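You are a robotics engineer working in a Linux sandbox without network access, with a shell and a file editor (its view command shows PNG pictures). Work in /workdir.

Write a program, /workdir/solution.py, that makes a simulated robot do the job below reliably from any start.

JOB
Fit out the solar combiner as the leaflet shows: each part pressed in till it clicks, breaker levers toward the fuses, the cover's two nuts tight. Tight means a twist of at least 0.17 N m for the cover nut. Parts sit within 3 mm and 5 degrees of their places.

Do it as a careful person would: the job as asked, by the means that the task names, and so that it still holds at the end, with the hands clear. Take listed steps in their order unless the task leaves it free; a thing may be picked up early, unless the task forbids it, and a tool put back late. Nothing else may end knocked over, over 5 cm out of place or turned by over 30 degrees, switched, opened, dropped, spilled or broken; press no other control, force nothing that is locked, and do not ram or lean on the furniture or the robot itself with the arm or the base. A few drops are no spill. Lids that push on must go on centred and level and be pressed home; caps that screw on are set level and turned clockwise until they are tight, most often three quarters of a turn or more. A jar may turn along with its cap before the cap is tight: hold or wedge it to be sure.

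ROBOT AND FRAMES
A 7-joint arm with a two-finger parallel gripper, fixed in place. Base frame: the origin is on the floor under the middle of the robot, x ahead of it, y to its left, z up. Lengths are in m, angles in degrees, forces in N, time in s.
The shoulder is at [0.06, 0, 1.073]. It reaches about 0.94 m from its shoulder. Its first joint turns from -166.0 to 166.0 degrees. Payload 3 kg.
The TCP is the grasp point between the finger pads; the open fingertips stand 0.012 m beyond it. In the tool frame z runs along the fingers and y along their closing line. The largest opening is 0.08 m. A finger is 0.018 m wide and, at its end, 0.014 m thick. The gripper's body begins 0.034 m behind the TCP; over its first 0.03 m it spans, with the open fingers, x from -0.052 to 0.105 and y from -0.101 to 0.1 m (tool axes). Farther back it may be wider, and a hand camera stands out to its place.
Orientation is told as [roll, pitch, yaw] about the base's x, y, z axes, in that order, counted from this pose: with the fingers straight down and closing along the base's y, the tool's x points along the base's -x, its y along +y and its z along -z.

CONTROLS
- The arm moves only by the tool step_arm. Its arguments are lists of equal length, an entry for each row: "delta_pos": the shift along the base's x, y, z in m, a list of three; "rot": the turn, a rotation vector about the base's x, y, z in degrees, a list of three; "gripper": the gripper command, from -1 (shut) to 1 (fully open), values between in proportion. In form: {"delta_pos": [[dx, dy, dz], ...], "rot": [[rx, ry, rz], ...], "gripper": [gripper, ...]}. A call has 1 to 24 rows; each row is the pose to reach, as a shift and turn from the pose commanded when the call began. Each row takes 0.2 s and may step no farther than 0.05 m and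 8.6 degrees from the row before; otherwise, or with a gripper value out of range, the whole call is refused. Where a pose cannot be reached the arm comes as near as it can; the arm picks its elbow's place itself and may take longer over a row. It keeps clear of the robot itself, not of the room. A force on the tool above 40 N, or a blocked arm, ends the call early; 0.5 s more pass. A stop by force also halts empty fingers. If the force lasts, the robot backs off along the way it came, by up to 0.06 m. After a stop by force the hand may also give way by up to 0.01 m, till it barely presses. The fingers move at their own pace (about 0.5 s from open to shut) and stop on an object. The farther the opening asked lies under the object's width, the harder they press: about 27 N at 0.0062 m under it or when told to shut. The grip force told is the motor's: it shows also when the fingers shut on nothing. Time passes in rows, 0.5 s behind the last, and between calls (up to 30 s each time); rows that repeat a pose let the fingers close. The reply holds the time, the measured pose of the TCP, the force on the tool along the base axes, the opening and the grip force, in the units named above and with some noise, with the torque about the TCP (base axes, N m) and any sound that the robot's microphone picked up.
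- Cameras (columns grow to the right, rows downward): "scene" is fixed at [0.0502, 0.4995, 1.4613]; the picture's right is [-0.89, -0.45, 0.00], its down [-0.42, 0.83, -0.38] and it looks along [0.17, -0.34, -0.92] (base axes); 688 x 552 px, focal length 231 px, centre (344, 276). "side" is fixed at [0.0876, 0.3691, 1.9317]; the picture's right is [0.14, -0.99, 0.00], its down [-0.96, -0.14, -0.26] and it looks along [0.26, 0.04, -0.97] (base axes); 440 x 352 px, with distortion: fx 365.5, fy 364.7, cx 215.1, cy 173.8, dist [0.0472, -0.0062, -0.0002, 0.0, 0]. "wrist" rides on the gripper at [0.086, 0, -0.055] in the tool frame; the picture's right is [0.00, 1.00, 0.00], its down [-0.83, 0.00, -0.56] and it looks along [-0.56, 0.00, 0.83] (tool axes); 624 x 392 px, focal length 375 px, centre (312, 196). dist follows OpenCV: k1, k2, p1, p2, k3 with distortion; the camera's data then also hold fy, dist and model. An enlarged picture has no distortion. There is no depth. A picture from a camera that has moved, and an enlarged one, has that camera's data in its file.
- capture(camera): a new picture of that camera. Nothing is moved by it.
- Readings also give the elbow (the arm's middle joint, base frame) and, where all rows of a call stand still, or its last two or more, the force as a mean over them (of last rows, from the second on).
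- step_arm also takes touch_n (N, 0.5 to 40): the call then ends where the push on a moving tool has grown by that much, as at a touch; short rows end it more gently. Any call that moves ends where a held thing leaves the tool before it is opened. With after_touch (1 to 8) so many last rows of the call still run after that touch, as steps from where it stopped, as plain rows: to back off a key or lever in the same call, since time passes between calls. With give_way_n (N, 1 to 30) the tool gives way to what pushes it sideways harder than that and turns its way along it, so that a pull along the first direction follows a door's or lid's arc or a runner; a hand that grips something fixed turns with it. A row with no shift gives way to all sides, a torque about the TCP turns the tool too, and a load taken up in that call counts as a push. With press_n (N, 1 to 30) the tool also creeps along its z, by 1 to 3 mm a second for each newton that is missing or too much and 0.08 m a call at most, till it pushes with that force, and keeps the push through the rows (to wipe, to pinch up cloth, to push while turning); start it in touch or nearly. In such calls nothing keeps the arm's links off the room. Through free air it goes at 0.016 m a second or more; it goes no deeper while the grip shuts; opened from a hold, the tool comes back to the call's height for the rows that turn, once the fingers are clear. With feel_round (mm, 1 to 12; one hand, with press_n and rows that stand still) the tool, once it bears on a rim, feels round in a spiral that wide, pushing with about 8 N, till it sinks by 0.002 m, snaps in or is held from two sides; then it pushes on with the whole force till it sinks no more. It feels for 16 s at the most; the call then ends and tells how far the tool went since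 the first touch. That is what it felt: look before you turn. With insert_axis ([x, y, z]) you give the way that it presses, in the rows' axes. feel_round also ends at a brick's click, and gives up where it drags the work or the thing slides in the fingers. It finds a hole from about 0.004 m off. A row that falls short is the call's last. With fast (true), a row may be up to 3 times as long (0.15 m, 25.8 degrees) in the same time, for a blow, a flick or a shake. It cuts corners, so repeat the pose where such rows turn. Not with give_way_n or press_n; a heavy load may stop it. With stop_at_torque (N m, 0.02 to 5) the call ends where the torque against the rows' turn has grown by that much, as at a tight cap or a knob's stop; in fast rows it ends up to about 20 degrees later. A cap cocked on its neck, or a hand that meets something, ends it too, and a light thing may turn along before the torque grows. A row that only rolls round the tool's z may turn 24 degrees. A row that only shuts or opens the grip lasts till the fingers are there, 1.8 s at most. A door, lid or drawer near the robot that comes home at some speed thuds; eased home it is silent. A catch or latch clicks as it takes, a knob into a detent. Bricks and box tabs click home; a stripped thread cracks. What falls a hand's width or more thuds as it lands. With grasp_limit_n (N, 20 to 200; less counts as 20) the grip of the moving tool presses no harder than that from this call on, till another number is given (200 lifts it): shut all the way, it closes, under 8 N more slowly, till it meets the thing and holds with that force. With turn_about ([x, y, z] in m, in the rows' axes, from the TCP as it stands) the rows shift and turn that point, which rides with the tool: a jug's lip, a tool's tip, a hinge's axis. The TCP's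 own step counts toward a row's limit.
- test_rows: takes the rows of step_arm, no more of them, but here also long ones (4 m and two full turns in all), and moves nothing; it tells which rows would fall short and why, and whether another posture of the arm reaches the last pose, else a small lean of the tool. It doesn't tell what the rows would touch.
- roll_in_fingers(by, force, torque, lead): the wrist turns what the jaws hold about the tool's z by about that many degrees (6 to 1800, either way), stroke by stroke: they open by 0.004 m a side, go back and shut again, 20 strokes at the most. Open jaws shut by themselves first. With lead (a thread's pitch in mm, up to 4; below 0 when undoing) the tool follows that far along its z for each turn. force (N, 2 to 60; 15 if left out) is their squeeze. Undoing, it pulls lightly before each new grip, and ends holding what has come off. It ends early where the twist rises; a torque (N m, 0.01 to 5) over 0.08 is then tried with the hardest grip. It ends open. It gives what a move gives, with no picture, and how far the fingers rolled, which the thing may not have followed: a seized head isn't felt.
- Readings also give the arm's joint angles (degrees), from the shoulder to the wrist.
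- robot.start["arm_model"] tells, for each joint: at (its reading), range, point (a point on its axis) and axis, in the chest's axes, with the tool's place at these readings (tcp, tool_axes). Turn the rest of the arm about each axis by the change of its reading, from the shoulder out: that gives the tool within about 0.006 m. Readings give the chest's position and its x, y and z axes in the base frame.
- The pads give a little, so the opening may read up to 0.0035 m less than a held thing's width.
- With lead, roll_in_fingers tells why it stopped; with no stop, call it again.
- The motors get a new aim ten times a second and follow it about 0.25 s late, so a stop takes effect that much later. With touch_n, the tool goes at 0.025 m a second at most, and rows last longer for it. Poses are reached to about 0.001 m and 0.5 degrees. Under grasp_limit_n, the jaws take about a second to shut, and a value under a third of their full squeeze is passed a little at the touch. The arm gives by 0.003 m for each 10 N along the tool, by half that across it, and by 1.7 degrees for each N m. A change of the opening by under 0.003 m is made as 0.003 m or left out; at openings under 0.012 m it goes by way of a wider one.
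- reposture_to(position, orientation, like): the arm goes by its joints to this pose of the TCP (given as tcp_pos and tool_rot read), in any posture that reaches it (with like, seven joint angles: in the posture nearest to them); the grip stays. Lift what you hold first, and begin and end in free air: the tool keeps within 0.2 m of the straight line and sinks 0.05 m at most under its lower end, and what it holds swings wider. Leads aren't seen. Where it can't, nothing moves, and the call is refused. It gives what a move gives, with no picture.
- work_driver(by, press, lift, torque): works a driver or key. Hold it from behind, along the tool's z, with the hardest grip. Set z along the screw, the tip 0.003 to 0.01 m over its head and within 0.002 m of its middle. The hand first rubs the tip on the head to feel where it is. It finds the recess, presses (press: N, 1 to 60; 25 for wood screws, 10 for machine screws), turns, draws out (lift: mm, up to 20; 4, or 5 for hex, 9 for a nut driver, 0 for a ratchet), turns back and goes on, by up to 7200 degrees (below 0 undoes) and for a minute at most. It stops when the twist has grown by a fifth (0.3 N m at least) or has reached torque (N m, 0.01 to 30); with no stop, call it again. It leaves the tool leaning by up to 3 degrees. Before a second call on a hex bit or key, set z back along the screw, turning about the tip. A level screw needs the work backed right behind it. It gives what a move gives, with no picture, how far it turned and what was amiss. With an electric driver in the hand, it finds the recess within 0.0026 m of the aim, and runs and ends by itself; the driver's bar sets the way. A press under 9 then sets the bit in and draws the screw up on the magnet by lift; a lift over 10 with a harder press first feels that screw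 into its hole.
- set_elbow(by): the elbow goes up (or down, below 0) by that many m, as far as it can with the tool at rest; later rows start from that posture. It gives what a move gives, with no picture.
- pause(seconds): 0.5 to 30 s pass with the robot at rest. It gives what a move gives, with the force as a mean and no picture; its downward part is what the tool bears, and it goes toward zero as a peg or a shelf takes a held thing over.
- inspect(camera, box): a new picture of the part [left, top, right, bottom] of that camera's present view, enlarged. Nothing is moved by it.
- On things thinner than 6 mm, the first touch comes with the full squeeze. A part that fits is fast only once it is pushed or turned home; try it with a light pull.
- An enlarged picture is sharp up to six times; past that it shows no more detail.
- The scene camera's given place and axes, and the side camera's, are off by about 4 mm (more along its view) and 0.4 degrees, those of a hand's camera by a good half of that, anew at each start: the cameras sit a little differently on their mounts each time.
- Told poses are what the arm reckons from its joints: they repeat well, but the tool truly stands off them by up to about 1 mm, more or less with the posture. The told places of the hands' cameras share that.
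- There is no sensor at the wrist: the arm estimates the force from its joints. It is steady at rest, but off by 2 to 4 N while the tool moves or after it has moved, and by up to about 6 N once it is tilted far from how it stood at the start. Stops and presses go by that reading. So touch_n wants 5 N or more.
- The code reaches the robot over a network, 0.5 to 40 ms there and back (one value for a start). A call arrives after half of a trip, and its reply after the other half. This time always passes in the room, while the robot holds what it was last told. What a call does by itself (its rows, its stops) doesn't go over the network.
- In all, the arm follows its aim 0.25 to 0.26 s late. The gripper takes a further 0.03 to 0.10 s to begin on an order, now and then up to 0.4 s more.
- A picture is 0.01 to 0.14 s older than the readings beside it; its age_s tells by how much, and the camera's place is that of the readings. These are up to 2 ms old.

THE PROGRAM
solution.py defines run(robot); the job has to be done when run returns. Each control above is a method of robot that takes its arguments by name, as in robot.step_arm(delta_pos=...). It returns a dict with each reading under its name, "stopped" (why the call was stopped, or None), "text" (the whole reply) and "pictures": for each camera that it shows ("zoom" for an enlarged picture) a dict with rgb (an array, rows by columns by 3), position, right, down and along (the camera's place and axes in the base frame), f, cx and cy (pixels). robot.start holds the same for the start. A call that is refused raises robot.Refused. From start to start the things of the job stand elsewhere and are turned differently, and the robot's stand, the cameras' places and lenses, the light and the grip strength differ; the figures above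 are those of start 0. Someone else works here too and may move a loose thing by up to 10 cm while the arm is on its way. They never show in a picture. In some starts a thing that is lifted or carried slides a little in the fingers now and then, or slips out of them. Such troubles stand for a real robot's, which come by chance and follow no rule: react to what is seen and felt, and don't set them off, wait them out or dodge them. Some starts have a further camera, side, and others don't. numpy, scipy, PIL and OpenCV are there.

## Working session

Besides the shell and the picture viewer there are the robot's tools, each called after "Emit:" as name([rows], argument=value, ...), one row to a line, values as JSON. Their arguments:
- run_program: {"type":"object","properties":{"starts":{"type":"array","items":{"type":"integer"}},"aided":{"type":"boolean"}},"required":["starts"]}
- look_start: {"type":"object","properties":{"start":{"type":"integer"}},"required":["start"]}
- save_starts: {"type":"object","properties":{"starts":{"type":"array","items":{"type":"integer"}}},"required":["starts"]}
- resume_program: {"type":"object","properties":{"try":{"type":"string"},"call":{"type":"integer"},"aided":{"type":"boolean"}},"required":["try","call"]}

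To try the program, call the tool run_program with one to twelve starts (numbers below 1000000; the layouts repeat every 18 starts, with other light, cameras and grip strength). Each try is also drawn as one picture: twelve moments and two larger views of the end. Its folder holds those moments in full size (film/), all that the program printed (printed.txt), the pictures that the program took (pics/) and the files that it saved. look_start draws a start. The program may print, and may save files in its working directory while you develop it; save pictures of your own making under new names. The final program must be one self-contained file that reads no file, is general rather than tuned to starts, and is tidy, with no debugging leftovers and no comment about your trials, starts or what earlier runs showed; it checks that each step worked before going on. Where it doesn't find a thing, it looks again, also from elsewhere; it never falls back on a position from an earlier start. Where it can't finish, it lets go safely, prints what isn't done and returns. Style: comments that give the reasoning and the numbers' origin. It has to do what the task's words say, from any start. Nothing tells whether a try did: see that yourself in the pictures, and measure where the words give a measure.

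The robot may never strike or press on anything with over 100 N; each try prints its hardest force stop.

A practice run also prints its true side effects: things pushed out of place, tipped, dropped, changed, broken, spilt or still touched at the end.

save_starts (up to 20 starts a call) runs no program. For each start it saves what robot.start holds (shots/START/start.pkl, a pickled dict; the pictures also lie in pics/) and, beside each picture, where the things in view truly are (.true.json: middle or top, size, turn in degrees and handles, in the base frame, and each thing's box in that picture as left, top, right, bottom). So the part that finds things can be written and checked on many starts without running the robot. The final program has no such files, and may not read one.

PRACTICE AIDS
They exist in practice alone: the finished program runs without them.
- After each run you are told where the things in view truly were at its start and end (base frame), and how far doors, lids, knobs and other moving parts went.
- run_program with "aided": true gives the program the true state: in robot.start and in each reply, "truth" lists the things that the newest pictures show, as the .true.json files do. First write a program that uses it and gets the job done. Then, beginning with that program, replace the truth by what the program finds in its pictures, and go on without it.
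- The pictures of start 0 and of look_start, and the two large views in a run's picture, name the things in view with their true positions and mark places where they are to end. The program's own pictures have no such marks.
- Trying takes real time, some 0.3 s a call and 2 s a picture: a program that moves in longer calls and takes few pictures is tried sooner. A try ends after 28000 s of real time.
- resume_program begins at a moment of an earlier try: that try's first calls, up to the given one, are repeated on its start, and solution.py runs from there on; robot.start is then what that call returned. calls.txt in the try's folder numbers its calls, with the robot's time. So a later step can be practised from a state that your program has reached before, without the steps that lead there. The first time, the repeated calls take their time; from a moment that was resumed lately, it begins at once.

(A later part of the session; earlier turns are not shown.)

```bash
cd /workdir && cat src/g_arm.py src/h_bench.py src/x_dev.py src/e4.py
```

```text
# ---------------------------------------------------------------- the arm

OPEN = 0.080
CAMERA = pose((0.086, 0, -0.055), np.array([[0, 1, 0], [-0.8267, 0, -0.5627], [-0.5627, 0, 0.8267]]).T)
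WRIST_SIZE = np.array([624.0, 392.0])
WRIST_FOCUS = 375.0


PAD_MIDDLE, FINGERTIP = 3 * MM, 12 * MM  # beyond the TCP


@functools.lru_cache(None)
def _fingers(opening_mm):
    solids = []
    for side in both(1):
        def span(a, b):
            return sorted((side * (opening_mm / 2 + a), side * (opening_mm / 2 + b)))
        solids += [block(both(9), span(0, 14.5), (-6, 12)),  # pad, slanting shank and root
                   joined(block(both(9.5), span(7, 15), (-6, -5)), block(both(10.5), span(16, 26), (-24, -23))),
                   block(both(10.5), span(10, 26), (-35, -23))]
    return Shape(solids, solid_edges=False)


def fingers(opening):
    return _fingers(round(opening / MM))


# The rest of the hand in the tool frame: palm, housing, a block on one side, the camera and its bracket, the wrist.
BODY = Shape([block(both(19), both(101), (-64, -34)), block(both(32), both(104), (-104, -60)),
              block((-52, -19), both(16), (-81, -45)), block((72, 105), both(14), (-85, -48)),
              block((19, 72), both(14), (-85, -55)), block(both(35), (-80, 103), (-140, -104)),
              round_bar(96, (-270, -104))], solid_edges=False)


class Arm:
    """Moves, grips and pictures, in terms of poses."""

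    def __init__(self, robot):
        self.robot, self.chain = robot, Chain(robot.start)
        self.opening, self.mount, self.grey = OPEN, np.eye(4), None
        self.clicked, self.holding = False, False
        self.note(robot.start)

    def note(self, reply):
        axes = Rotation.from_euler('xyz', reply['tool_rot'], degrees=True).as_matrix()
        self.pose = self.commanded = pose(reply['tcp_pos'], axes) @ FINGERS_DOWN
        self.width, self.joints = reply['width'], np.array(reply['joint angles'])
        self.clicked |= bool(re.search('heard:.*(snap|click)', reply['text']))
        if self.holding and (self.width < 3 * MM or 'left the tool' in (reply['stopped'] or '')):
            self.holding = False
            raise Trouble('the part slipped out of the fingers')
        return reply

    def follow(self, poses, **options):
        """Runs rows through these poses. Returns whether a stop that the options ask for ended them.

        Rows count from the pose last commanded. Taking the measured pose for it also takes out
        the arm's standing error; only where the hand presses on something do the two differ by more.
        """
        while poses:
            rows = poses[:20]  # these turn by less than half a turn
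            try:
                reply = self.note(self.robot.step_arm(
                    delta_pos=[(p[:3, 3] - self.commanded[:3, 3]).tolist() for p in rows],
                    rot=[turn_between(self.commanded, p).tolist() for p in rows],
                    gripper=[2 * self.opening / OPEN - 1] * len(rows), **options))
            except self.robot.Refused as refusal:
                raise Trouble(f'a move was refused: {refusal}') from None
            if reply['stopped'] and not options:
                raise Trouble(reply['stopped'])
            if reply['stopped'] or 'press_n' in options:
                return bool(reply['stopped'])
            short = re.search(r'out of reach\D*(\d+)', reply['text'])
            done = int(short[1]) if short else len(rows)
            distance, angle = apart(self.pose, rows[done - 1])
            if not short and 2 * MM < distance < 0.02:
                self.commanded = pose(rows[-1][:3, 3], self.pose[:3, :3])
            poses = poses[done:]
            if short and poses and distance < 0.015 and angle < 4:  # it only grazes the end of its reach on the way
                self.raise_elbow()
                poses = self.line(self.pose, poses[0]) + poses[1:]
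            elif not options and (distance > 8 * MM or angle > 2):
                raise Trouble(f'the hand stopped {distance / MM:.0f} mm and {angle:.0f} degrees short')
        return False

    @staticmethod
    def line(start, goal, step=0.04, turn_step=7.0):
        distance, angle = apart(start, goal)
        count = max(1, int(np.ceil(max(distance / step, angle / turn_step))))
        v = np.radians(turn_between(start, goal))
        return [pose(start[:3, 3] + (goal[:3, 3] - start[:3, 3]) * k / count,
                     Rotation.from_rotvec(v * k / count).as_matrix() @ start[:3, :3]) for k in range(1, count + 1)]

    def move(self, goal, step=0.04, turn_step=7.0, **options):
        """A straight move, `step` m in each 0.2 s."""
        return self.follow(self.line(self.pose, goal, step, turn_step), **options)

    def settle(self, goal):
        """Moves to a pose and takes out what is left of the error; the joints alone reach it to about 1 mm."""
        for _ in range(4):
            self.move(goal, 0.01)
            distance, angle = apart(self.pose, goal)
            if distance < 0.35 * MM and angle < 0.3:
                break

    def rise(self, by):
        """Moves straight up, or as near to that as the arm's reach allows."""
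        goal = raised(self.pose, by)
        inward = (self.chain.shoulder - goal[:3, 3]) * (1, 1, 0)
        goals = [pose(share * inward) @ goal for share in np.linspace(0, 0.1, 11)]
        self.move(next((p for p in goals if self.chain.solve(p, spare=2.0) is not None), goal), 0.015)

    def raise_elbow(self):
        """Left to itself the elbow drifts sideways, which shortens the reach and lowers the forearm."""
        if abs(self.joints[2]) > 15:
            self.note(self.robot.set_elbow(by=0.15))

    def set_opening(self, width):
        self.opening, self.holding = float(np.clip(width, 0, OPEN)), False
        self.follow([self.pose])

    def picture(self, points=None, margin=0.01):
        """A hand-camera picture; with points, enlarged to just take them in."""
        zoom = None
        if points is not None:
            local = apply(inverse(self.pose @ CAMERA @ self.mount), points)
            pixels = local[:, :2] / np.maximum(local[:, 2:], 0.02) * WRIST_FOCUS + WRIST_SIZE / 2
            edge = margin * WRIST_FOCUS / max(local[:, 2].mean(), 0.02)
            low, high = np.clip(pixels.min(0) - edge, 0, WRIST_SIZE), np.clip(pixels.max(0) + edge, 0, WRIST_SIZE)
            share = max(((high - low) / WRIST_SIZE).max(), 1 / 5)
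            if share < 0.85:
                low = np.clip((low + high - share * WRIST_SIZE) / 2, 0, (1 - share) * WRIST_SIZE)
                zoom = np.r_[low, np.minimum(low + share * WRIST_SIZE, WRIST_SIZE)].tolist()
        reply = self.robot.inspect(camera='wrist', box=zoom) if zoom else self.robot.capture(camera='wrist')
        return Picture(next(iter(reply['pictures'].values())), self.mount, self.grey, [(fingers(self.width), self.pose)])

    @staticmethod
    def viewpoint(target, yaw, distance, lean):
        """The tool pose from which the camera has `target` in the middle of its picture."""
        camera = tool_pose((0, 0, 0), yaw, lean) @ CAMERA
        return tool_pose(np.asarray(target) - camera[:3, 3] - distance * camera[:3, 2], yaw, lean)


# ---------------------------------------------------------------- what is where

# The bench in the box's frame (mm), a little generously; a wall stands past its right end and its rear.
BENCH_X, BENCH_Y = both(610), (-280, 450)
WALLS = Shape([block((620, 700), both(900), (0, 900)), block(both(900), (450, 530), (0, 900))], solid_edges=False)
LIKELY, SURE = 0.35, 0.62  # true things mostly score 0.5 to 0.8, shadows and wrong kinds less
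CONFIRMED = 0.45  # the score that a part needs in a close picture before it is taken


class Thing:
    """A loose thing. `score` tells how well the pictures bore it out."""

    def __init__(self, kind, at, score):
        self.kind, self.at, self.score = kind, at, score
        self.top_known = 'plug' not in kind.name  # a plug's outline is the same either way up
        self.placed = False  # whether the robot put it there

    @property
    def sure(self):
        return self.score > (CONFIRMED if self.placed else SURE)

    @property
    def middle(self):
        return apply(self.at, self.kind.shape.middle)


class Bench:
    """The box, the leaflet, the loose things and the parts already fitted."""

    def __init__(self, box):
        self.box, self.leaflet = box, None
        self.things, self.fitted = [], []
        self.wanted = list(KINDS.values())

    def fixtures(self):
        return [(BOX, self.box)] + ([(LEAFLET, self.leaflet)] if self.leaflet is not None else [])

    def obstacles(self, besides=None):
        others = [(t.kind.bulk, t.at) for t in self.things + self.fitted if t is not besides]
        return self.fixtures() + [(WALLS, self.box)] + others

    def blockers(self, besides=None):
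        """What may hide something. The board is too low for that, and the fuses lie on it."""
        return self.fixtures() + [(t.kind.shape, t.at) for t in self.things + self.fitted
                                  if t is not besides and t.kind.name != 'fuse board']

    def near(self, at, shapes, within=0.2):
        return [(shape, where) for shape, where in shapes
                if np.linalg.norm(apply(where, shape.middle) - at[:3, 3]) < shape.radius + within]

    def floor_at(self, point, kind):
        """The height of what a thing would lie on there, or None off the bench and in the box."""
        x, y, _ = apply(inverse(self.box), point) / MM
        if not (BENCH_X[0] < x < BENCH_X[1] and BENCH_Y[0] < y < BENCH_Y[1]) or (abs(x) < 126 and abs(y) < 103):
            return None
        for thing in self.things:
            local = apply(inverse(thing.at), point)
            if thing.kind.name == 'fuse board' and kind.shape.radius < 0.05 and (np.abs(local[:2]) < thing.kind.shape.high[:2]).all():
                return TABLE_Z + BOARD_TOP * MM
        return TABLE_Z

    def measure(self, kind, at, pictures, besides=None, reach=3.0):
        """Fits a thing in the pictures that show most of it. Returns its pose and score, or None if none does."""
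        blockers = self.near(at, self.blockers(besides))
        shares = [p.share_seen(kind.shape, at, blockers) for p in pictures]
        pictures = [p for p, share in zip(pictures, shares) if share > 0.55]
        if not pictures or (kind.name == 'fuse board' and max(shares) < 0.85):  # its ribs look like its ends
            return None
        floor = self.floor_at(apply(at, kind.shape.middle), kind) or TABLE_Z
        found, quality = fit(kind.shape, kind.levelled(at, floor), pictures, reach=reach, blockers=blockers)
        at = kind.unspun(found, at)
        colour = max(float(p.colour_match(kind.shape, at, blockers=blockers)[0]) for p in pictures)
        # Print and glare take up some of every colour. A part of an outline is easier to match than the whole.
        return at, quality * min(1.0, colour / 0.65) * min(1.0, max(shares) + 0.15)

    def explain(self, sign, picture, pixel, pictures):
        """The thing that best explains a patch of colour, or None. Each kind's usual way of lying is tried first."""
        ways = [(k, kind, *rest) for kind in self.wanted if kind.sign == sign for k, rest in enumerate(kind.rests)]
        best = None
        for _, kind, rest, period in sorted(ways, key=lambda way: way[0]):
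            sign_z = apply(kind.resting(rest, (0, 0, 0), 0), kind.sign_at)[2]
            floor = self.floor_at(picture.point_at(pixel, TABLE_Z + sign_z), kind)
            if floor is None:
                continue
            spot = picture.point_at(pixel, floor + sign_z)
            step = min(12.0, np.degrees(5 * MM / kind.shape.radius))  # the ends are then 2.5 mm off at most
            poses = [kind.resting(rest, (0, 0, 0), yaw) for yaw in np.arange(0, period or 1, step)]
            poses = [pose(spot - apply(at, kind.sign_at)) @ at for at in poses]
            for at in picture.likeliest(kind.shape, poses, np.clip(sign[1], 12 * MM, 30 * MM), sign[0]):
                found = self.measure(kind, at, pictures, reach=2.0)
                if found and (best is None or found[1] > best.score):
                    best = Thing(kind, *found)
            if best and best.score > SURE:
                break
        return best

    def search(self, sign, picture, pictures):
        """Explains one picture's patches of a colour. Doubtful finds from other pictures are tried afresh."""
        known = [t for t in self.things if t.sure and (t.kind.sign == sign or t.kind.name != 'fuse board')]
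        known = self.fixtures() + [(t.kind.shape, t.at) for t in known + self.fitted]
        tried, pixels = [], picture.patches(*sign, known)
        while len(tried) < 20:
            pixels = [p for p in pixels if all(np.abs(p - other).max() > 4 for other in tried)]
            if not pixels:
                break
            tried.append(pixels[0])
            thing = self.explain(sign, picture, pixels[0], pictures)
            if thing and thing.score > LIKELY:
                self.add(thing)
                known.append((thing.kind.shape, thing.at))
                pixels = picture.patches(*sign, known)  # the rest of the patch may be a neighbour of the same colour

    def update(self, pictures):
        """Checks the known things against whole pictures, then looks for what else they show."""
        doubtful = []
        for thing in list(self.things):
            found = self.measure(thing.kind, thing.at, pictures, thing)
            if found:
                thing.at, thing.score = found
                if not thing.sure:  # it may have been moved, or be something else
                    self.things.remove(thing)
                    doubtful.append(thing)
        for sign, picture in itertools.product(dict.fromkeys(kind.sign for kind in self.wanted), pictures):
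            self.search(sign, picture, pictures)
        for thing in doubtful:
            if thing.score > LIKELY:
                self.add(thing)

    def add(self, thing):
        """Takes a new find in, unless its place is taken. Dark finds are often shadows, so they give way to all."""
        def overlaps(shape, at):
            return gap(thing.kind.bulk, thing.at, shape, at) < -5 * MM

        there = [t for t in self.things if overlaps(t.kind.bulk, t.at)]
        rivals = [t for t in there if t.kind.sign == thing.kind.sign]
        if thing.kind.sign[0] == 'dark' and there != rivals or any(overlaps(*f) for f in self.fixtures()):
            return
        if all(t.score < thing.score for t in rivals):
            self.things = [t for t in self.things if t not in rivals] + [thing]


# ---- development wrapper (not in the final program)
import pickle, time
class Rec:
    def __init__(s, robot):
        s.r=robot; s.start=robot.start; s.Refused=robot.Refused; s.pics=[]; s.n=0; s.f=open('trace.txt','w'); s.truth=robot.start.get('truth'); s.last=robot.start
    def __getattr__(s,name):
        def call(**k):
            r=getattr(s.r,name)(**k); s.n+=1
            if r.get('truth'): s.truth=r['truth']
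            if r.get('pictures') and name in('capture','inspect'):
                p=dict(next(iter(r['pictures'].values()))); p['rgb']=cv2.imencode('.png',p['rgb'])[1]
                p.update(call=s.n,truth=r.get('truth'),tcp_pos=s.last['tcp_pos'],tool_rot=s.last['tool_rot'],width=s.last['width'],camera=k.get('camera'))
                s.pics.append(p); s.f.write(f'[{s.n}] {name} pic {len(s.pics)-1}\n')
            elif 'tcp_pos' in r:
                s.last=r
                o={a:b for a,b in k.items() if a not in('delta_pos','rot','gripper')}
                extra=[l for l in r['text'].split('\n') if l.split(':')[0] not in ('t','tcp_pos','tool_rot','ft_force','moment','width','grip_force','joint angles','elbow','chest position','chest axes',"joints allow a turn about the tool's z of")]
                d=(len(k['delta_pos']),np.round(np.array(k['delta_pos'][-1])*1000,1).tolist()) if 'delta_pos' in k else ''
                s.f.write(f"[{s.n}] t{r['t']} {name.replace('step_arm','')} {d} {o or ''} z{r['tcp_pos'][2]} F{r['ft_force']} M{r['moment']} w{r['width']} g{r['grip_force']} {[e for e in extra if not e.startswith('mean force')] or ''} || p{r['tcp_pos']} r{r['tool_rot']} j{np.round(r['joint angles']).astype(int).tolist()}\n")
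            else: s.f.write(f"[{s.n}] {name} {r.get('text')}\n")
            s.f.flush(); return r
        return call
    def say(s,*a): s.f.write('## '+' '.join(str(x) for x in a)+'\n'); s.f.flush()
    def save(s,**k): pickle.dump(dict(pics=s.pics,fits=FITS,**k),open('log.pkl','wb'))

REC=None
NM={'blue string fuse':'blue fuse','yellow string fuse':'yellow fuse','circuit breaker':'breaker','red surge plug':'red plug','green surge plug':'green plug'}
def say(*a):
    if REC: REC.say(*a)
def brief(p): return str((p[:3,3]*1000).round(1).tolist())+str(Rotation.from_matrix(p[:3,:3]).as_rotvec(degrees=True).round(1).tolist())
def miss(kind,at):
    T=[t for t in (REC.truth or []) if NM.get(t['name'],t['name'])==kind.name]
    if not T: return ''
    c=apply(at,kind.bulk.middle); t=min(T,key=lambda t:np.linalg.norm(c-t['centre']))
    return 'true-est '+str(((np.array(t['centre'])-c)@REC.job.bench.box[:3,:3]*1000).round(1).tolist())+f" z {t['centre'][2]} yaw {t.get('yaw')}"
FITS=[]
def keep(what,kind,before,after):
    if REC: FITS.append(dict(what=what,kind=kind and kind.name,before=before,after=after,pic=len(REC.pics)-1))
import traceback
def run(robot):
    global REC
    REC=robot=Rec(robot); job=REC.job=Job(robot); t0=time.time(); k=-1
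    try:
        job.scout.begin(robot.start); say('box',brief(job.bench.box),brief(job.arm.mount),[(t.kind.name,round(t.score,2)) for t in job.bench.things])
        for k in range(len(STEPS)):
            say('=====',k,STEPS[k].kind.name,round(time.time()-t0))
            job.do(STEPS[k:])
        print('done',round(time.time()-t0))
    except Exception as e:
        say('END',traceback.format_exc()); print('END',k,repr(e)[:150])
    robot.save(box=job.bench.box,mount=job.arm.mount)
```

```bash
cd /workdir && cat src/i_plan.py
```

```text
# ---------------------------------------------------------------- planning

# Leans of the hand at a pick. Close to the bench, the block beside the fingers allows 55 degrees one way and the
# camera 35 the other way; 40 mm higher up it is 70 and 45. A lean at the pick and the opposite one at the
# set-down make the quarter turn that stands a lying part up.
LEANS = (0, -10, 10, -20, 20, -30, 30, -35, -40, 40, 50, 55, 60, 70)
SET_DOWN_LEANS = (-46, 72)
HOVER = 0.075  # far enough off for the camera to have the part in the middle of its picture
ROOM = 4 * MM  # least clearance of the hand; the fingers' places are known better, and need 1 mm
TRAVEL_ROOM = 0.018  # rows are 0.04 m apart, so nothing fits unnoticed between two of them


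class Grasp:
    """grip: the part's pose in the tool frame. before: the same before the closing jaws have turned it square.

    widths: the part's between the pads, when it is square and before that.
    opening: that of the fingers on their way to it. way: the direction, in the tool frame, from which they come.
    """

    def __init__(self, grip, before, widths, opening, way, cost):
        self.grip, self.before, self.opening, self.way, self.cost = grip, before, opening, way, cost
        self.width, self.across = widths
        self.taken = grip  # the pose that measurements start from, so that their errors do not add up

    def tool(self, at):
        return at @ inverse(self.grip)


def lean_of(tool):
    return float(np.degrees(np.arctan2(tool[2, 0], -tool[2, 2])))


def lowest(shape, at):
    return float((shape.corners @ at[2, :3]).min() + at[2, 3] - TABLE_Z)


def tool_across(point, line):
    """The pose with the pads' middle at a point, closing along a line, and as upright as that allows."""
    down = line * line[2] - UP
    down /= np.linalg.norm(down)
    return pose(point, np.c_[np.cross(line, down), line, down])


def above_bench(tool, tips, others, point):
    """Raises a grasp until the hand clears the bench and these other shapes.

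    A flat thing is thus held above the point aimed at. Returns None unless the fingertips reach 4 mm past it.
    """
    while lowest(tips, tool) < point[2] - TABLE_Z - 4 * MM:
        lack = 1.3 * MM - min(lowest(tips, tool), lowest(BODY, tool) - MM, *(gap(tips, tool, *other) for other in others))
        if lack < 0:
            return tool
        tool = raised(tool, max(lack, 0.1 * MM))
    return None


class Planner:
    """Chooses grasps, resting places on the way, viewpoints and paths."""

    def __init__(self, chain, bench):
        self.chain, self.bench = chain, bench
        # The robot's own column, which the hand must not lean into.
        self.column = (Shape([round_bar(260, (0, 1250))], solid_edges=False), shift(*chain.shoulder[:2]))
        self.ground = [apply(bench.box, corner)[:2] for corner in BOX.corners]

    def obstacles(self, besides=None):
        return self.bench.obstacles(besides) + [self.column]

    @staticmethod
    def room(tool, opening, obstacles, enough=-1.0):
        """The hand's clearance from these obstacles. Gives up once it is less than `enough`."""
        least = 1.0
        for shape, spare in ((fingers(opening), ROOM - MM), (BODY, 0.0)):
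            for other in obstacles:
                least = min(least, gap(shape, tool, *other) + spare)
                if least < enough:
                    return least
        return least

    def strain(self, tool, obstacles):
        """How near the arm is to the ends of its travel (0 to 1); None if it cannot hold this pose."""
        joints = self.chain.solve(tool)
        if joints is None:
            return None
        _, points, _ = self.chain.forward(joints)
        forearm = np.linspace(points[5], points[3], 8)  # a link about 0.06 m in radius
        if forearm[:, 2].min() < TABLE_Z + 0.08 or any(shape.distance(apply(inverse(at), forearm)).min() < 0.068
                                                      for shape, at in obstacles if shape is not self.column[0]):
            return None
        spare = np.minimum(joints - self.chain.low, self.chain.high - joints)
        return float(ramp(spare[4:].min(), 30, 5) + 2 * ramp(joints[3] - STRAIGHT_ELBOW, 30, 9))

    def rate(self, tools, width, margins, obstacles):
        """Cost and opening for passing through these poses with the fingers as open as fits; None if none does."""
        for margin in margins:
            opening, room = min(OPEN, width + 2 * margin * MM), 1.0
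            for tool in tools:
                room = min(room, self.room(tool, opening, obstacles, ROOM))
                if room < ROOM:
                    break
            else:
                strains = [self.strain(tool, obstacles) for tool in (tools[0], tools[-1])]
                if None in strains:
                    return None
                return max(strains) + ramp(room, 15 * MM, ROOM) + (1 - margin / margins[0]), opening
        return None

    def grasps(self, kind, lying, obstacles, goal, leans=SET_DOWN_LEANS, tight=False):
        """The ten best ways to take a thing, best first.

        Only those count that leave the hand's lean within `leans` once the thing lies like `goal`.
        tight: also those with little room, and with the hand turned from square, as far things may need.
        """
        obstacles = self.bench.near(lying, obstacles, 0.45)
        beneath = [(t.kind.bulk, t.at) for t in self.bench.things if t.kind.name == 'fuse board'
                   and gap(kind.bulk, lying, t.kind.bulk, t.at) < 0]
        skews = (0, -10, 10, -20, 20, -28, 28) if tight and not kind.round else (0,)
        ways = sorted((abs(lean) / 25 + abs(skew) / 7 + (0 if kind.round else rank / 4), rank, skew, side, lean)
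                      for rank, skew, side, lean in itertools.product(
                          range(len(kind.holds)), skews, both(1), range(-45, 71, 5) if tight else LEANS))
        found = []
        for cost, rank, skew, side, lean in ways:
            line, width, point = kind.holds[rank]
            # What the 18 mm wide pads have to span:
            across = width / np.cos(np.radians(skew)) + 0.018 * abs(np.tan(np.radians(skew)))
            if abs(lying[2, :3] @ line) > 0.7 or across > OPEN - 5 * MM:
                continue
            point, tips = apply(lying, point), fingers(width + 8 * MM)
            at = pose(point) @ turn('z', skew) @ pose(-point) @ lying
            tool = tool_across(point, side * at[:3, :3] @ line) @ turn('y', lean) @ shift(z=-PAD_MIDDLE)
            onward = goal @ inverse(at)
            then = onward @ tool
            if abs(then[2, 1]) > 0.3 or not leans[0] < lean_of(then) < leans[1] or self.chain.too_far(tool):
                continue
            tool = above_bench(tool, tips, beneath + [(kind.bulk, at)], point)
            if tool is not None and lowest(kind.bulk, goal) < MM:  # it is to be laid on the bench again
                then = above_bench(onward @ tool, tips, [], apply(onward, point))
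                tool = None if then is None else inverse(onward) @ then
            if tool is None or gap(BODY, tool, kind.bulk, lying) < ROOM:
                continue
            for back in (1, 0, 9) if tight and lean else (1,):  # from above, along the fingers, or between the two
                way = tool[2, :3] - back * UP
                way /= np.linalg.norm(way)
                rated = self.rate([tool @ pose(by * way) for by in (0, 0.02, 0.045, HOVER)], across,
                                  (11, 7, 4, 2.5) if tight else (11, 7, 4), obstacles)
                if rated:
                    found.append(Grasp(inverse(tool) @ at, inverse(tool) @ lying, (width, across), rated[1], way,
                                       cost + rated[0]))
                    break
            if len(found) == 16:
                break
        return sorted(found, key=lambda grasp: grasp.cost)[:10]

    def effort(self, thing, more=()):
        """How awkward a thing is to take, with some more obstacles about."""
        at = thing.kind.squared(thing.at)
        for tight in (False, True):
            grasps = self.grasps(thing.kind, at, self.obstacles(thing) + list(more), at, tight=tight)
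            if grasps:
                return grasps[0].cost + 2 * tight
        return np.inf

    def putting(self, grasp, goal, obstacles):
        """Cost and opening for letting go of the part at `goal`; None if the hand cannot."""
        tool = grasp.tool(goal)
        if lowest(BODY, tool) < 2 * MM or lowest(fingers(grasp.width), tool) < 0.5 * MM:
            return None
        if self.room(tool, grasp.width, obstacles, ROOM) < ROOM:
            return None
        rated = self.rate([raised(tool, by) for by in (0, 0.03, 0.07)], grasp.width, (5, 3, 1.6), obstacles)
        return rated and (rated[0] + abs(lean_of(tool)) / 25, rated[1])

    def free_spots(self, kind, near, obstacles, count=10):
        """Places to put a thing down: roomy, in easy reach, and between things that are known to be on the bench."""
        self.ground += [apply(t.at, t.kind.shape.middle)[:2] for t in self.bench.things if t.sure]
        edges = ConvexHull(self.ground).equations
        grid = np.array(list(itertools.product(range(*BENCH_X, 15), range(*BENCH_Y, 15), [5]))) * MM
        spots = apply(self.bench.box, grid)
        spots = spots[(spots[:, :2] @ edges[:, :2].T + edges[:, 2]).max(1) < -0.02]
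        room = np.min([shape.distance(apply(inverse(at), spots)) for shape, at in obstacles], axis=0)
        room -= np.hypot(*np.sort(kind.bulk.high - kind.bulk.low)[1:]) / 2
        reach = np.linalg.norm(spots[:, :2] - self.chain.shoulder[:2], axis=1)
        cost = (4 * ramp(room, 0.09, 0) + 4 * np.linalg.norm(spots - near, axis=1)
                + 3 * ramp(reach, 0.62, 0.80) + 3 * ramp(reach, 0.45, 0.30))
        chosen = []
        for k in np.argsort(cost):
            if room[k] > 5 * MM and all(np.linalg.norm(spots[k] - other) > 0.07 for other in chosen):
                chosen.append(np.r_[spots[k, :2], TABLE_Z])
                if len(chosen) == count:
                    break
        return chosen

    def next_move(self, thing, step, avoiding=None):
        """How to take a thing and where to put it: in its seat if one move can do that, else on the bench,
        standing up or lying, so that the next move or the one after it can.

        avoiding: more obstacles for the later moves. The thing then goes to another place on the bench first.
        Returns the grasp, the goal and whether that is the seat; or None.
        """
        kind, now = thing.kind, self.obstacles(thing)
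        later = now + list(avoiding or ())
        seats = [raised(self.bench.box @ seat, step.short) for seat in step.seats]
        start = kind.squared(thing.at)
        spots = self.free_spots(kind, apply(start, kind.shape.middle), later)
        ratings = {}

        def best_move(grasps, goals):
            """The cheapest grasp and goal that go together, as (cost, grasp, goal), or None."""
            best = None
            for grasp, goal in itertools.product(grasps, goals):
                if best and grasp.cost >= best[0]:
                    break
                key = tuple(np.r_[grasp.grip, goal].round(4).flat)
                if key not in ratings:
                    ratings[key] = self.putting(grasp, goal, self.bench.near(goal, now, 0.45))
                if ratings[key] and (best is None or grasp.cost + ratings[key][0] < best[0]):
                    best = (grasp.cost + ratings[key][0], grasp, goal)
            return best

        def onward(at, stops, tight=False):
            """stops: the way it is to rest at each stop."""
            obstacles = now if at is start else later
            if not stops:
                return best_move(self.grasps(kind, at, obstacles, seats[0], both(step.lean), tight), seats)
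            rested = kind.resting(stops[0], (0, 0, TABLE_Z), 0)
            grasps, options, tried = self.grasps(kind, at, obstacles, rested, tight=tight), [], 0
            for spot in spots if grasps else ():
                moves = (best_move(grasps, [kind.resting(stops[0], spot, yaw)]) for yaw in range(0, 360, 20))
                for cost, grasp, goal in sorted(filter(None, moves), key=lambda move: move[0]):
                    remainder, tried = onward(kind.levelled(goal, TABLE_Z), stops[1:]), tried + 1
                    if remainder:
                        options.append((cost + remainder[0], grasp, goal))
                    if len(options) == (6 if at is start else 1):
                        break
                if options or tried > 60:
                    break
            return min(options, key=lambda move: move[0], default=None)

        same = pose(axes=kind.levelled(start, 0)[:3, :3])
        routes = [(), (same,)][avoiding is not None:]
        if kind.name == 'comb bar':  # it cannot stand on its pins
            routes += [(ON_BACK,)]
        elif same[2, 2] < -0.9 and kind.round:  # too low for a full quarter turn; it tips the last 10 degrees by itself
            routes = [(turn('x', -100), UPRIGHT), (same, turn('x', -100), UPRIGHT)]
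        elif same[2, 2] < -0.9:
            routes = [(rest, UPRIGHT) for rest in (ON_LEFT, ON_RIGHT, ON_BACK)]
        elif same[2, 2] < 0.9:
            routes = [(UPRIGHT,), (same, UPRIGHT)]
        for tight, stops in itertools.product((False, True), routes):
            move = onward(start, stops, tight)
            if move:
                return move[1], move[2], not stops
        return None

    def viewpoint(self, target, distance, prefer):
        """A pose within reach from which the camera sees `target` from well above. prefer: rates the camera's place."""
        bearing, obstacles, options = heading(target - self.chain.shoulder), self.obstacles(), []
        for lean, swing in itertools.product((24, 12, 0, -12, -24), range(-90, 181, 30)):
            tool = Arm.viewpoint(target, bearing + swing, distance, lean)
            cost = abs(lean - 18) / 30 + abs(swing) / 150 - prefer((tool @ CAMERA)[:3, 3])
            options.append((cost, tool))
        for _, tool in sorted(options, key=lambda option: option[0]):
            if self.room(tool, OPEN, obstacles) > 0.02 and self.strain(tool, obstacles) is not None:
                return tool
        raise Trouble('there is no viewpoint within reach')

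    def path(self, start, goal, opening, load=None):
        """A swing round the shoulder that rises over what is in the way. load: (shape, grip).

        A load is carried no higher than need be. The empty hand keeps above the tallest loose thing,
        since it is also used to look for things whose places are not known.
        """
        obstacles = self.obstacles()
        floor = 0.01 if load or np.linalg.norm((start - goal)[:2, 3]) < 0.06 else 0.09

        def free_height(tool):
            while tool[2, 3] < TABLE_Z + 0.42:
                shapes = [(BODY, tool), (fingers(opening), tool)] + ([(load[0], tool @ load[1])] if load else [])
                room = min(min(lowest(*own) - floor, *(gap(*own, *other) for other in obstacles)) for own in shapes)
                if room > TRAVEL_ROOM:
                    break
                tool = raised(tool, max(TRAVEL_ROOM - room, 6 * MM))
            return tool[2, 3]

        direct = self.chain.arc(start, goal)
        middle = direct[len(direct) // 2]
        out = shift(*self.chain.shoulder[:2], middle[2, 3]) @ turn('z', self.chain.bearing(middle))
        # Where the arm cannot follow the direct way, it goes by way of an upright hand in easy reach.
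        vias = [tool_pose((out @ shift(reach))[:3, 3], tool_yaw(middle)) for reach in (0.65, 0.55)]
        for swing in [direct] + [self.chain.arc(start, via) + self.chain.arc(via, goal) for via in vias]:
            swing = [start] + swing
            heights = np.pad([free_height(p) for p in swing], 1, mode='edge')
            heights = np.max([heights[:-2], heights[1:-1], heights[2:]], axis=0)
            heights = np.minimum(np.maximum.accumulate(heights), np.maximum.accumulate(heights[::-1])[::-1])
            corners = [start] + [at_height(p, z) for p, z in zip(swing, heights)] + [goal]
            if all(self.chain.solve(p, spare=2.0) is not None for p in corners[2:-2:2]):
                break
        return [p for a, b in zip(corners, corners[1:]) if not np.allclose(a, b, atol=1e-4)
                for p in Arm.line(a, b, 0.045, 8)] + [goal]
```

```bash
cd /workdir && cat src/j_job.py
```

```text
# ---------------------------------------------------------------- looking

def end_on(thing, eye):
    """Rates a viewpoint by how squarely it sees one of a plug's ends."""
    sight = eye - thing.middle
    return 6 * min(0.6, abs(sight @ thing.at[:3, 2]) / np.linalg.norm(sight))


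def find_top(thing, picture):
    """Tells a plug's top by its white print, and turns its pose over if need be. Returns whether an end showed."""
    at, shape = thing.at, thing.kind.shape
    over = pose(shape.middle) @ turn('y', 180) @ pose(-shape.middle)
    if (picture.eye - thing.middle) @ at[:3, 2] < 0:
        at = at @ over
    sight = picture.eye - apply(at, (0, 0, shape.high[2]))
    if sight @ at[:3, 2] < 0.2 * np.linalg.norm(sight):
        return False
    at, _ = fit(shape, at, [picture], reach=1.5)
    points = apply(at, np.array(list(itertools.product(np.linspace(-6, 6, 9), np.linspace(-19, 19, 40), [54]))) * MM)
    if picture.unblocked(points).mean() < 0.9:
        return False
    rgb = picture.sample(picture.project(points), picture.rgb / picture.grey)
    whiteness = (rgb.min(1) + 4) / (rgb.max(1) + 4)
    print_, ground = np.percentile(whiteness, (92, 15))
    spread = (print_ - ground) / (1.03 - ground)  # glare pales the ground; over 0.7 on the print, under 0.3 on a bare end
    keep('top', thing.kind, at, at)  # dev
    say('top', round(float(spread), 2), np.percentile(whiteness, (15, 50, 92)).round(2))  # dev
    thing.at, thing.top_known = at if spread > 0.5 else at @ over, True
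    return True


class Scout:
    """Takes the hand camera round, and keeps the bench's state up to date."""

    def __init__(self, arm):
        self.arm, self.bench, self.planner = arm, None, None
        self.eyes = []  # where it has lately looked from; a second look is to show something new

    def go(self, goal, load=None):
        self.arm.follow(self.planner.path(self.arm.pose, goal, self.arm.opening, load))
        self.arm.raise_elbow()

    def begin(self, start):
        """Finds the box, calibrates the hand camera on it, and surveys the bench."""
        match, box = max((spot_box(Picture(data)) for data in start['pictures'].values()), key=lambda found: found[0])
        if match < BOX_MATCH:
            box = self.sweep_for_box()
        self.bench = Bench(box)
        self.planner = Planner(self.arm.chain, self.bench)
        marks = apply(box, [(x, y, FLOOR * MM) for x in both(0.075) for y in (-0.065, 0.058)])
        close = []
        for swing in (270, 180, 90):
            self.go(Arm.viewpoint(marks.mean(0), heading(box[:, 0]) + swing, 0.27, 12))
            close.append(self.arm.picture(marks, 0.012))
        wide = self.survey()
        self.bench.box, self.arm.mount = calibrate(box, close + wide)
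        self.bench.leaflet = spot_leaflet(wide, self.bench.box)[1]
        self.bench.update(wide)

    def sweep_for_box(self):
        """Swings the hand round at the height at which it starts, looking outward."""
        arm = self.arm
        for bearing in (0, 40, 80, -40, -80):
            view = shift(*arm.chain.shoulder[:2]) @ turn('z', bearing) @ tool_pose((0.42, 0, arm.pose[2, 3]), 180, 5)
            arm.follow(arm.chain.arc(arm.pose, view))
            match, box = spot_box(arm.picture())
            if match > BOX_MATCH:
                return box
        raise Trouble('the box is nowhere to be seen')

    def survey(self, aside=0.0):
        """Pictures of the whole bench, in two rows of three; `aside` shifts them along it."""
        pictures, yaw = [], heading(self.bench.box[:, 0]) + 90
        self.arm.opening = OPEN
        for x, y in ((0.34, -0.06), (0, -0.06), (-0.34, -0.06), (-0.34, 0.12), (0, 0.12), (0.34, 0.12)):
            target = apply(self.bench.box, (min(x + aside, 0.36), y, 0))
            views = (Arm.viewpoint(target, yaw, 0.47, lean) for lean in range(25, -20, -5))
            view = next((view for view in views if self.arm.chain.solve(view) is not None), None)
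            if view is not None:
                self.go(view)
                pictures.append(self.arm.picture())
        return pictures

    def look(self, target, distance, thing=None):
        """A picture of a place, past whatever may hide it."""
        blockers = self.bench.near(pose(target), self.bench.blockers(thing))
        around = target + np.array(list(itertools.product(both(0.02), both(0.02), [0.005])))

        def prefer(eye):
            hidden = np.any([shape.hides(apply(inverse(at), around), apply(inverse(at), eye)) for shape, at in blockers]
                            or [[False]], axis=0)
            stale = sum(ramp(np.linalg.norm(eye - other), 0.15, 0) for other in self.eyes)
            return (end_on(thing, eye) if thing and not thing.top_known else 0.0) - 2 * hidden.mean() - 2 * stale

        self.arm.opening = OPEN
        self.go(self.planner.viewpoint(target, distance, prefer))
        picture = self.arm.picture()
        self.eyes.append(picture.eye)
        return picture

    def examine(self, thing):
        """Measures a thing from close by. Returns it as it is now known, or None if it is not there."""
        kind = thing.kind
        for _ in range(3):
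            self.bench.update([self.look(thing.middle, max(0.27, 2.2 * kind.bulk.radius), thing)])
            there = [t for t in self.bench.things if t.kind is kind and np.linalg.norm(t.middle - thing.middle) < 0.035]
            say('examined', kind.name, [(round(t.score, 2), miss(kind, t.at)) for t in there])  # dev
            if not there:
                return None
            thing = max(there, key=lambda t: t.score)
            keep('look', kind, thing.at, thing.at)  # dev
            if thing.score > CONFIRMED and (
                    thing.top_known or find_top(thing, self.arm.picture(apply(thing.at, kind.shape.corners)))):
                return thing
        thing.score = min(thing.score, LIKELY)
        return None

    def candidates(self, kind, near=None):
        """Yields the loose parts of a kind, each freshly measured. near: where one was last put or lost."""
        done = []
        for aside in (None, -0.12, 0.1):
            if aside is not None:
                self.bench.update(self.survey(aside))
                done = []
            while True:
                things = [t for t in self.bench.things if t.kind is kind
                          and all(np.linalg.norm(t.middle - place) > 0.02 for place in done)]
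                if not things:
                    break
                thing = max(things, key=lambda t: t.score + (near is not None and np.linalg.norm(t.middle - near) < 0.12))
                done.append(thing.middle)
                thing = self.examine(thing)
                if thing:
                    done.append(thing.middle)
                    yield thing
            if any(t.kind is kind and t.score > CONFIRMED for t in self.bench.things):
                return


# ---------------------------------------------------------------- handling

# How far (mm and degrees, along and about the tool's axes) a part may be from where it was gripped.
GRIPPED = (0.5, 0.4, 0.5, 1.0, 2.5, 1.0)
SLID = (3.0, 0.4, 3.0, 1.0, 8.0, 1.0)  # the pads still fix three of the six
BOX_DRIFT = (1.0, 1.0, 0.7, 0.1, 0.1, 0.3)  # the box seems to shift as the arm's error changes with its posture
FIRM = 26  # N; with the overshoot of a stop this stays under the arm's own limit of 40
OVERTRAVEL = 0.012  # the arm gives 3 mm for each 10 N, so a firm push is aimed this far past the seat
NUT_TORQUE, NUT_PITCH = 0.25, 1.25  # N m, half as much again as asked; mm


class Job:
    def __init__(self, robot):
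        self.robot, self.arm = robot, Arm(robot)
        self.scout = Scout(self.arm)
        self.held = self.grasp = None
        self.place = None  # where the part in work was last put down or lost

    @property
    def bench(self):
        return self.scout.bench

    @property
    def planner(self):
        return self.scout.planner

    def held_at(self):
        return self.arm.pose @ self.grasp.grip

    def carry(self, goal):
        self.scout.go(self.grasp.tool(goal), (self.held.kind.bulk, self.grasp.grip))

    def measure_grip(self, picture):
        """Finds how the held part sits in the fingers. Returns the share of its edges that bear that out."""
        tool, kind, grasp = self.arm.pose, self.held.kind, self.grasp
        at, quality = fit(kind.shape, tool @ grasp.taken, [picture], GRIPPED, 2.0, tool[:3, :3])
        first = quality  # dev
        # A slide goes downward and turns the part about the closing line. Depth shows poorly in one
        # picture, so a slide is believed only where it explains clearly more.
        starts = [(0, 0)] if quality > 0.62 else itertools.product((0, 4, 8, 13), (0, -12, 12, -25, 25))
        for drop, angle in starts:
            start = raised(tool, -drop * MM) @ turn('y', angle) @ grasp.taken
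            other, better = fit(kind.shape, start, [picture], SLID, 3.0, tool[:3, :3])
            if better > quality + (0.1 if grasp.slid is False else 0.0):
                at, quality, grasp.slid = other, better, True
        at = kind.unspun(at, tool @ grasp.taken)
        keep('grip', kind, tool @ grasp.taken, at)  # dev
        say('grip', round(first, 2), round(quality, 2), 'SLID' if grasp.slid else '', brief(inverse(grasp.taken) @ inverse(tool) @ at), miss(kind, at))  # dev
        grasp.grip = inverse(tool) @ at
        if grasp.slid:
            grasp.taken, grasp.slid = grasp.grip, False
        return quality

    def pick(self, thing, grasp):
        arm, kind = self.arm, thing.kind

        def backed_off(by):
            return kind.squared(thing.at) @ inverse(grasp.before) @ pose(by * grasp.way)

        arm.opening, self.place = grasp.opening, thing.middle
        self.scout.go(backed_off(HOVER))
        found = self.bench.measure(kind, thing.at, [arm.picture()], thing)
        keep('hover', kind, thing.at, found[0] if found else thing.at)  # dev
        say('hover', found and (round(found[1], 2), brief(inverse(thing.at) @ found[0]), miss(kind, found[0])))  # dev
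        if found and found[1] < 0.3:
            raise Trouble(f'the {kind.name} is not where it was')
        if found:
            thing.at = found[0]
        tool = backed_off(0)
        if arm.move(tool, 0.005, touch_n=8) and apart(arm.pose, tool)[0] > 2.5 * MM:
            raise Trouble(f'the fingers met something on the way to the {kind.name}')
        arm.set_opening(0)
        # The pads give, so the opening reads up to 3.5 mm less than the width.
        if not -5 * MM < arm.width - grasp.width < max(2 * MM, grasp.opening - grasp.width - 6 * MM):
            raise Trouble(f'the fingers missed the {kind.name}')
        self.bench.things.remove(thing)
        self.held, self.grasp, arm.holding = thing, grasp, True
        grasp.taken, grasp.slid = grasp.grip, False
        lifted = raised(arm.pose, 5 * MM)
        arm.follow([lifted] + arm.line(lifted, lifted @ pose(0.02 * grasp.way), 0.01))
        if self.measure_grip(arm.picture()) < 0.3:
            arm.move(tool, 0.005, touch_n=6)
            self.let_go()
            raise Trouble(f'the {kind.name} does not sit in the fingers as it should')

    def let_go(self):
        """Opens as far as there is room, and leaves upward."""
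        arm, thing = self.arm, self.held
        thing.at = self.held_at()
        rated = self.planner.putting(self.grasp, thing.at, self.planner.obstacles(thing))
        self.held = None
        arm.set_opening(rated[1] if rated else arm.width + 6 * MM)
        arm.rise(0.06)
        return thing

    def set_down(self, goal):
        arm = self.arm
        self.carry(raised(goal, 0.02))
        self.measure_grip(arm.picture())
        arm.move(self.grasp.tool(raised(goal, 8 * MM)), 0.01)
        arm.move(self.grasp.tool(raised(goal, -5 * MM)), 0.002, touch_n=6)
        thing = self.let_go()
        thing.at, thing.placed = goal, True
        self.bench.things.append(thing)
        self.place = thing.middle

    def aim(self, seat, height):
        """Measures part and box in one picture and brings the part to `height` above its seat. Returns the seat's pose."""
        arm, bench = self.arm, self.bench
        picture = arm.picture()
        self.measure_grip(picture)
        blockers = [(self.held.kind.bulk, self.held_at())] + [(t.kind.bulk, t.at) for t in bench.fitted]
        box, quality = fit(BOX, bench.box, [picture], BOX_DRIFT, 2.0, bench.box[:3, :3], blockers)
        keep('box', None, bench.box, box)  # dev
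        say('box', round(quality, 2), brief(inverse(bench.box) @ box))  # dev
        goal = (box if quality > 0.5 else bench.box) @ seat
        arm.settle(self.grasp.tool(raised(goal, height)))
        return goal

    def lower(self, step, seat):
        """Brings the held part into its place. Returns the place's pose."""
        arm = self.arm
        for attempt in range(3):
            self.aim(seat, step.entry + 5 * MM)
            goal = self.aim(seat, step.entry + 3 * MM)
            arm.clicked = False
            arm.move(self.grasp.tool(raised(goal, step.short or -OVERTRAVEL)), 0.002, touch_n=step.push)
            say('down', brief(inverse(goal) @ self.held_at()), arm.clicked)  # dev
            if not arm.clicked and self.held_at()[2, 3] - goal[2, 3] > step.inside:
                arm.follow([arm.pose] * 5, press_n=max(step.push, 10), feel_round=3, insert_axis=[0, 0, -1])
                say('FELT', brief(inverse(goal) @ self.held_at()), arm.clicked)  # dev
            if arm.clicked or self.held_at()[2, 3] - goal[2, 3] < step.inside:
                return goal
            arm.rise(step.entry + 0.015)
        raise Trouble(f'the {step.kind.name} does not go into its place')

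    def push_home(self, thing):
        """Pushes a part down with the shut fingers. Returns how far above its seat it then stands."""
        arm, goal = self.arm, thing.at
        point, line = thing.kind.top
        obstacles = self.planner.obstacles(thing)
        tools = [tool_across(apply(goal, point), side * goal[:3, :3] @ line) @ shift(z=-FINGERTIP) for side in both(1)]
        tool = min(tools, key=lambda tool: (self.planner.rate([tool], 0, (1,), obstacles) or [9])[0])
        arm.opening = 0.0
        self.scout.go(raised(tool, 0.03))
        arm.settle(raised(tool, 0.015))
        arm.move(raised(tool, -OVERTRAVEL), 0.002, touch_n=FIRM + 4)
        height = arm.pose[2, 3] - tool[2, 3]
        arm.move(raised(tool, 0.05), 0.015)
        say('PUSHED', round(height / MM, 1), arm.clicked)  # dev
        return height

    def tighten(self):
        """Runs the held nut down its stud until the twist is reached."""
        arm = self.arm
        arm.holding = False
        for _ in range(4):
            reply = arm.note(self.robot.roll_in_fingers(by=1800, force=15, torque=NUT_TORQUE, lead=NUT_PITCH))
            arm.opening = arm.width
            if reply['stopped'] or 'rolled: 1800' not in reply['text']:
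                return
        raise Trouble('the nut does not get tight')

    def insert(self, step, planned):
        arm, bench = self.arm, self.bench
        seat = min(step.seats, key=lambda seat: apart(bench.box @ seat, planned)[1])
        self.carry(raised(bench.box @ seat, step.entry + 0.025))
        goal = self.lower(step, seat)
        if step.kind.name == 'cover nut':
            self.tighten()
            say('rolled', brief(inverse(goal) @ self.held_at()))  # dev
        bench.fitted.append(self.held)
        self.let_go().at = bench.box @ seat

    def secure(self, thing):
        """Makes sure that a part which has a catch has clicked."""
        for _ in range(2):
            if thing.kind.top and not self.arm.clicked:
                self.push_home(thing)
        if thing.kind.top and not self.arm.clicked:
            say('NOCLICK')  # dev
        self.arm.picture()  # dev
        keep('left', thing.kind, thing.at, thing.at)  # dev
        say('left', miss(thing.kind, thing.at))  # dev

    # ---- the order of work

    def handle(self, thing, step, avoiding=None):
        """Makes one move with a part. Returns whether it is now fitted, or None if it cannot be moved."""
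        move = self.planner.next_move(thing, step, avoiding)
        if move is None:
            say('NOPLAN', thing.kind.name)  # dev
            return None
        grasp, goal, seated = move
        say('move', thing.kind.name, round(lean_of(grasp.tool(thing.at))), round(lean_of(grasp.tool(goal))), round(grasp.width / MM), seated, 'from', (apply(inverse(self.bench.box), thing.middle) / MM).round().tolist())  # dev
        self.pick(thing, grasp)
        if seated:
            self.insert(step, goal)
        else:
            self.set_down(goal)
        self.scout.eyes.clear()
        return seated

    def put_aside(self, thing, steps):
        """Moves a part to where it can still be taken when its turn comes. Returns whether it did."""
        turn_at = [step.kind for step in steps].index(thing.kind)
        coming = [(step.kind.bulk, self.bench.box @ step.seats[0]) for step in steps[:turn_at + 1]]
        thing = self.scout.examine(thing)
        return bool(thing) and self.handle(thing, steps[turn_at], coming) is not None

    def make_room(self, steps):
        """Takes loose parts away from the box that the next part would shut in."""
        coming = [(steps[0].kind.bulk, self.bench.box @ steps[0].seats[0])]
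        later = {step.kind for step in steps[1:]}
        for thing in list(self.bench.things):
            if thing in self.bench.things and thing.kind in later and self.bench.near(thing.at, coming):
                then = self.planner.effort(thing, coming)
                if then > 2.5 and then > self.planner.effort(thing) + 1:
                    say('ROOM', thing.kind.name, round(then, 1))  # dev
                    self.put_aside(thing, steps)

    def advance(self, steps):
        """Makes one move toward fitting the first of these parts. Returns whether it is now fitted."""
        step, stuck = steps[0], []
        self.make_room(steps)
        for thing in self.scout.candidates(step.kind, self.place):
            seated = self.handle(thing, step)
            if seated is not None:
                return seated
            stuck.append(thing)
        if not stuck:
            raise Trouble(f'no {step.kind.name} is to be seen')
        kinds = {step.kind for step in steps}
        for other in sorted(self.bench.things, key=lambda t: gap(t.kind.bulk, t.at, step.kind.bulk, stuck[0].at))[:4]:
            if other not in stuck and other.kind in kinds and self.put_aside(other, steps):
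                return False
        raise Trouble(f'the {step.kind.name} cannot be reached')

    def recover(self):
        """Puts back what is still held, gets the hand clear, and looks at where the trouble was."""
        arm = self.arm
        if self.held and arm.holding:
            arm.rise(0.02)
            self.set_down(self.held.at)
            return
        if self.held:
            self.place, self.held = np.r_[self.held_at()[:2, 3], TABLE_Z], None
            say('LOST at', (apply(inverse(self.bench.box), self.held_at()[:3, 3]) / MM).round().tolist())  # dev
        arm.set_opening(arm.width + 6 * MM)
        arm.rise(0.07)
        if self.place is not None:
            self.bench.update([self.scout.look(self.place, 0.33)])

    def do(self, steps):
        """Fits the first of these parts, in as many moves and tries as is reasonable."""
        self.bench.wanted = [kind for kind in KINDS.values() if not kind.holds or any(s.kind is kind for s in steps)]
        self.bench.things = [t for t in self.bench.things if t.kind in self.bench.wanted]
        self.place, troubles, shaken = None, [], False
        while len(troubles) < 6:
            try:
                if shaken:
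                    shaken = False
                    self.recover()
                for _ in range(9):
                    if len(self.bench.fitted) + len(steps) > len(STEPS):
                        return self.secure(self.bench.fitted[-1])
                    self.advance(steps)
                raise Trouble(f'the {steps[0].kind.name} does not come to lie as needed')
            except Trouble as trouble:
                say('TROUBLE', trouble)  # dev
                troubles.append(trouble)
                shaken = True
        raise troubles[-1]
```

```bash
cd /workdir && ls runs | tail -8; for r in 012_start0 012_start6; do grep -n -A6 "roll_in" runs/$r/trace.txt | cut -c1-420 | head -24; echo; done; ls runs/012_start0; nproc
```

```text
009_start0
010_start0
010_start2
011_start0
011_start3
012_start0
012_start4
012_start6
759:[543] t912.6 roll_in_fingers  {'by': 1800, 'force': 15, 'torque': 0.25, 'lead': 1.25} z0.8624 F[-0.4, -1.0, -2.0] M[0.0, 0.14, 0.14] w0.0329 g0.0 ['stops so far: 1, the hardest at 40 N', 'fingers rolled: 1080.0', 'strokes: 7'] || p[0.3552, 0.5078, 0.8624] r[0.2, 1.3, -75.5] j[90, 28, -30, 119, 24, 38, 119]
760-## rolled [0.2, 0.0, 1.8][-2.8, -3.8, 179.4]
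761-[544] t913.5  (1, [0.0, 0.0, 0.0])  z0.8625 F[-0.4, -1.1, -2.1] M[0.01, 0.15, 0.14] w0.0392 g0.1 ['stops so far: 1, the hardest at 40 N'] || p[0.3552, 0.5078, 0.8625] r[0.2, 1.3, -75.5] j[90, 28, -30, 119, 24, 38, 119]
762-[545] t915.1  (5, [0.0, 0.0, 60.0])  z0.9218 F[-1.0, -1.5, -2.1] M[0.04, 0.05, -0.04] w0.0392 g0.0 ['stops so far: 1, the hardest at 40 N'] || p[0.3547, 0.5073, 0.9218] r[0.1, 1.4, -75.5] j[102, 23, -44, 119, 24, 45, 119]
763-[546] capture pic 141
764-## left true-est [-0.3, -0.0, 1.8] z 0.855 yaw -52.0
765-## ===== 14 cover nut 437

730:[528] t877.3 roll_in_fingers  {'by': 1800, 'force': 15, 'torque': 0.25, 'lead': 1.25} z0.8637 F[-1.0, 0.1, -2.1] M[0.01, -0.09, -0.04] w0.0334 g0.1 ['stops so far: 1, the hardest at 40 N', 'fingers rolled: 680.0', 'strokes: 9'] || p[0.5596, 0.058, 0.8637] r[12.2, 15.2, -139.3] j[44, 15, -29, 146, 42, 3, 116]
731-## rolled [6.8, 8.6, 6.4][40.8, 24.1, -132.9]
732-[529] t878.0  (1, [0.0, 0.0, 0.0])  z0.8638 F[-1.0, 0.2, -2.2] M[0.0, -0.09, -0.05] w0.0394 g0.0 ['stops so far: 1, the hardest at 40 N'] || p[0.5596, 0.058, 0.8638] r[12.2, 15.2, -139.3] j[44, 15, -29, 146, 42, 3, 116]
733-[530] t879.3  (4, [0.0, 0.0, 60.0])  z0.923 F[-1.4, 2.6, -0.1] M[-0.2, -0.03, -0.25] w0.0394 g0.0 ['stops so far: 1, the hardest at 40 N'] || p[0.5595, 0.0579, 0.923] r[12.2, 15.2, -139.3] j[89, 14, -76, 146, 40, 14, 119]
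734-[531] capture pic 127
735-## left true-est [-0.4, 0.3, 3.2] z 0.856 yaw 156.0
736-## ===== 14 cover nut 416

calls.txt
film
film.png
log.pkl
pics
printed.txt
solution.py
trace.txt
2
```

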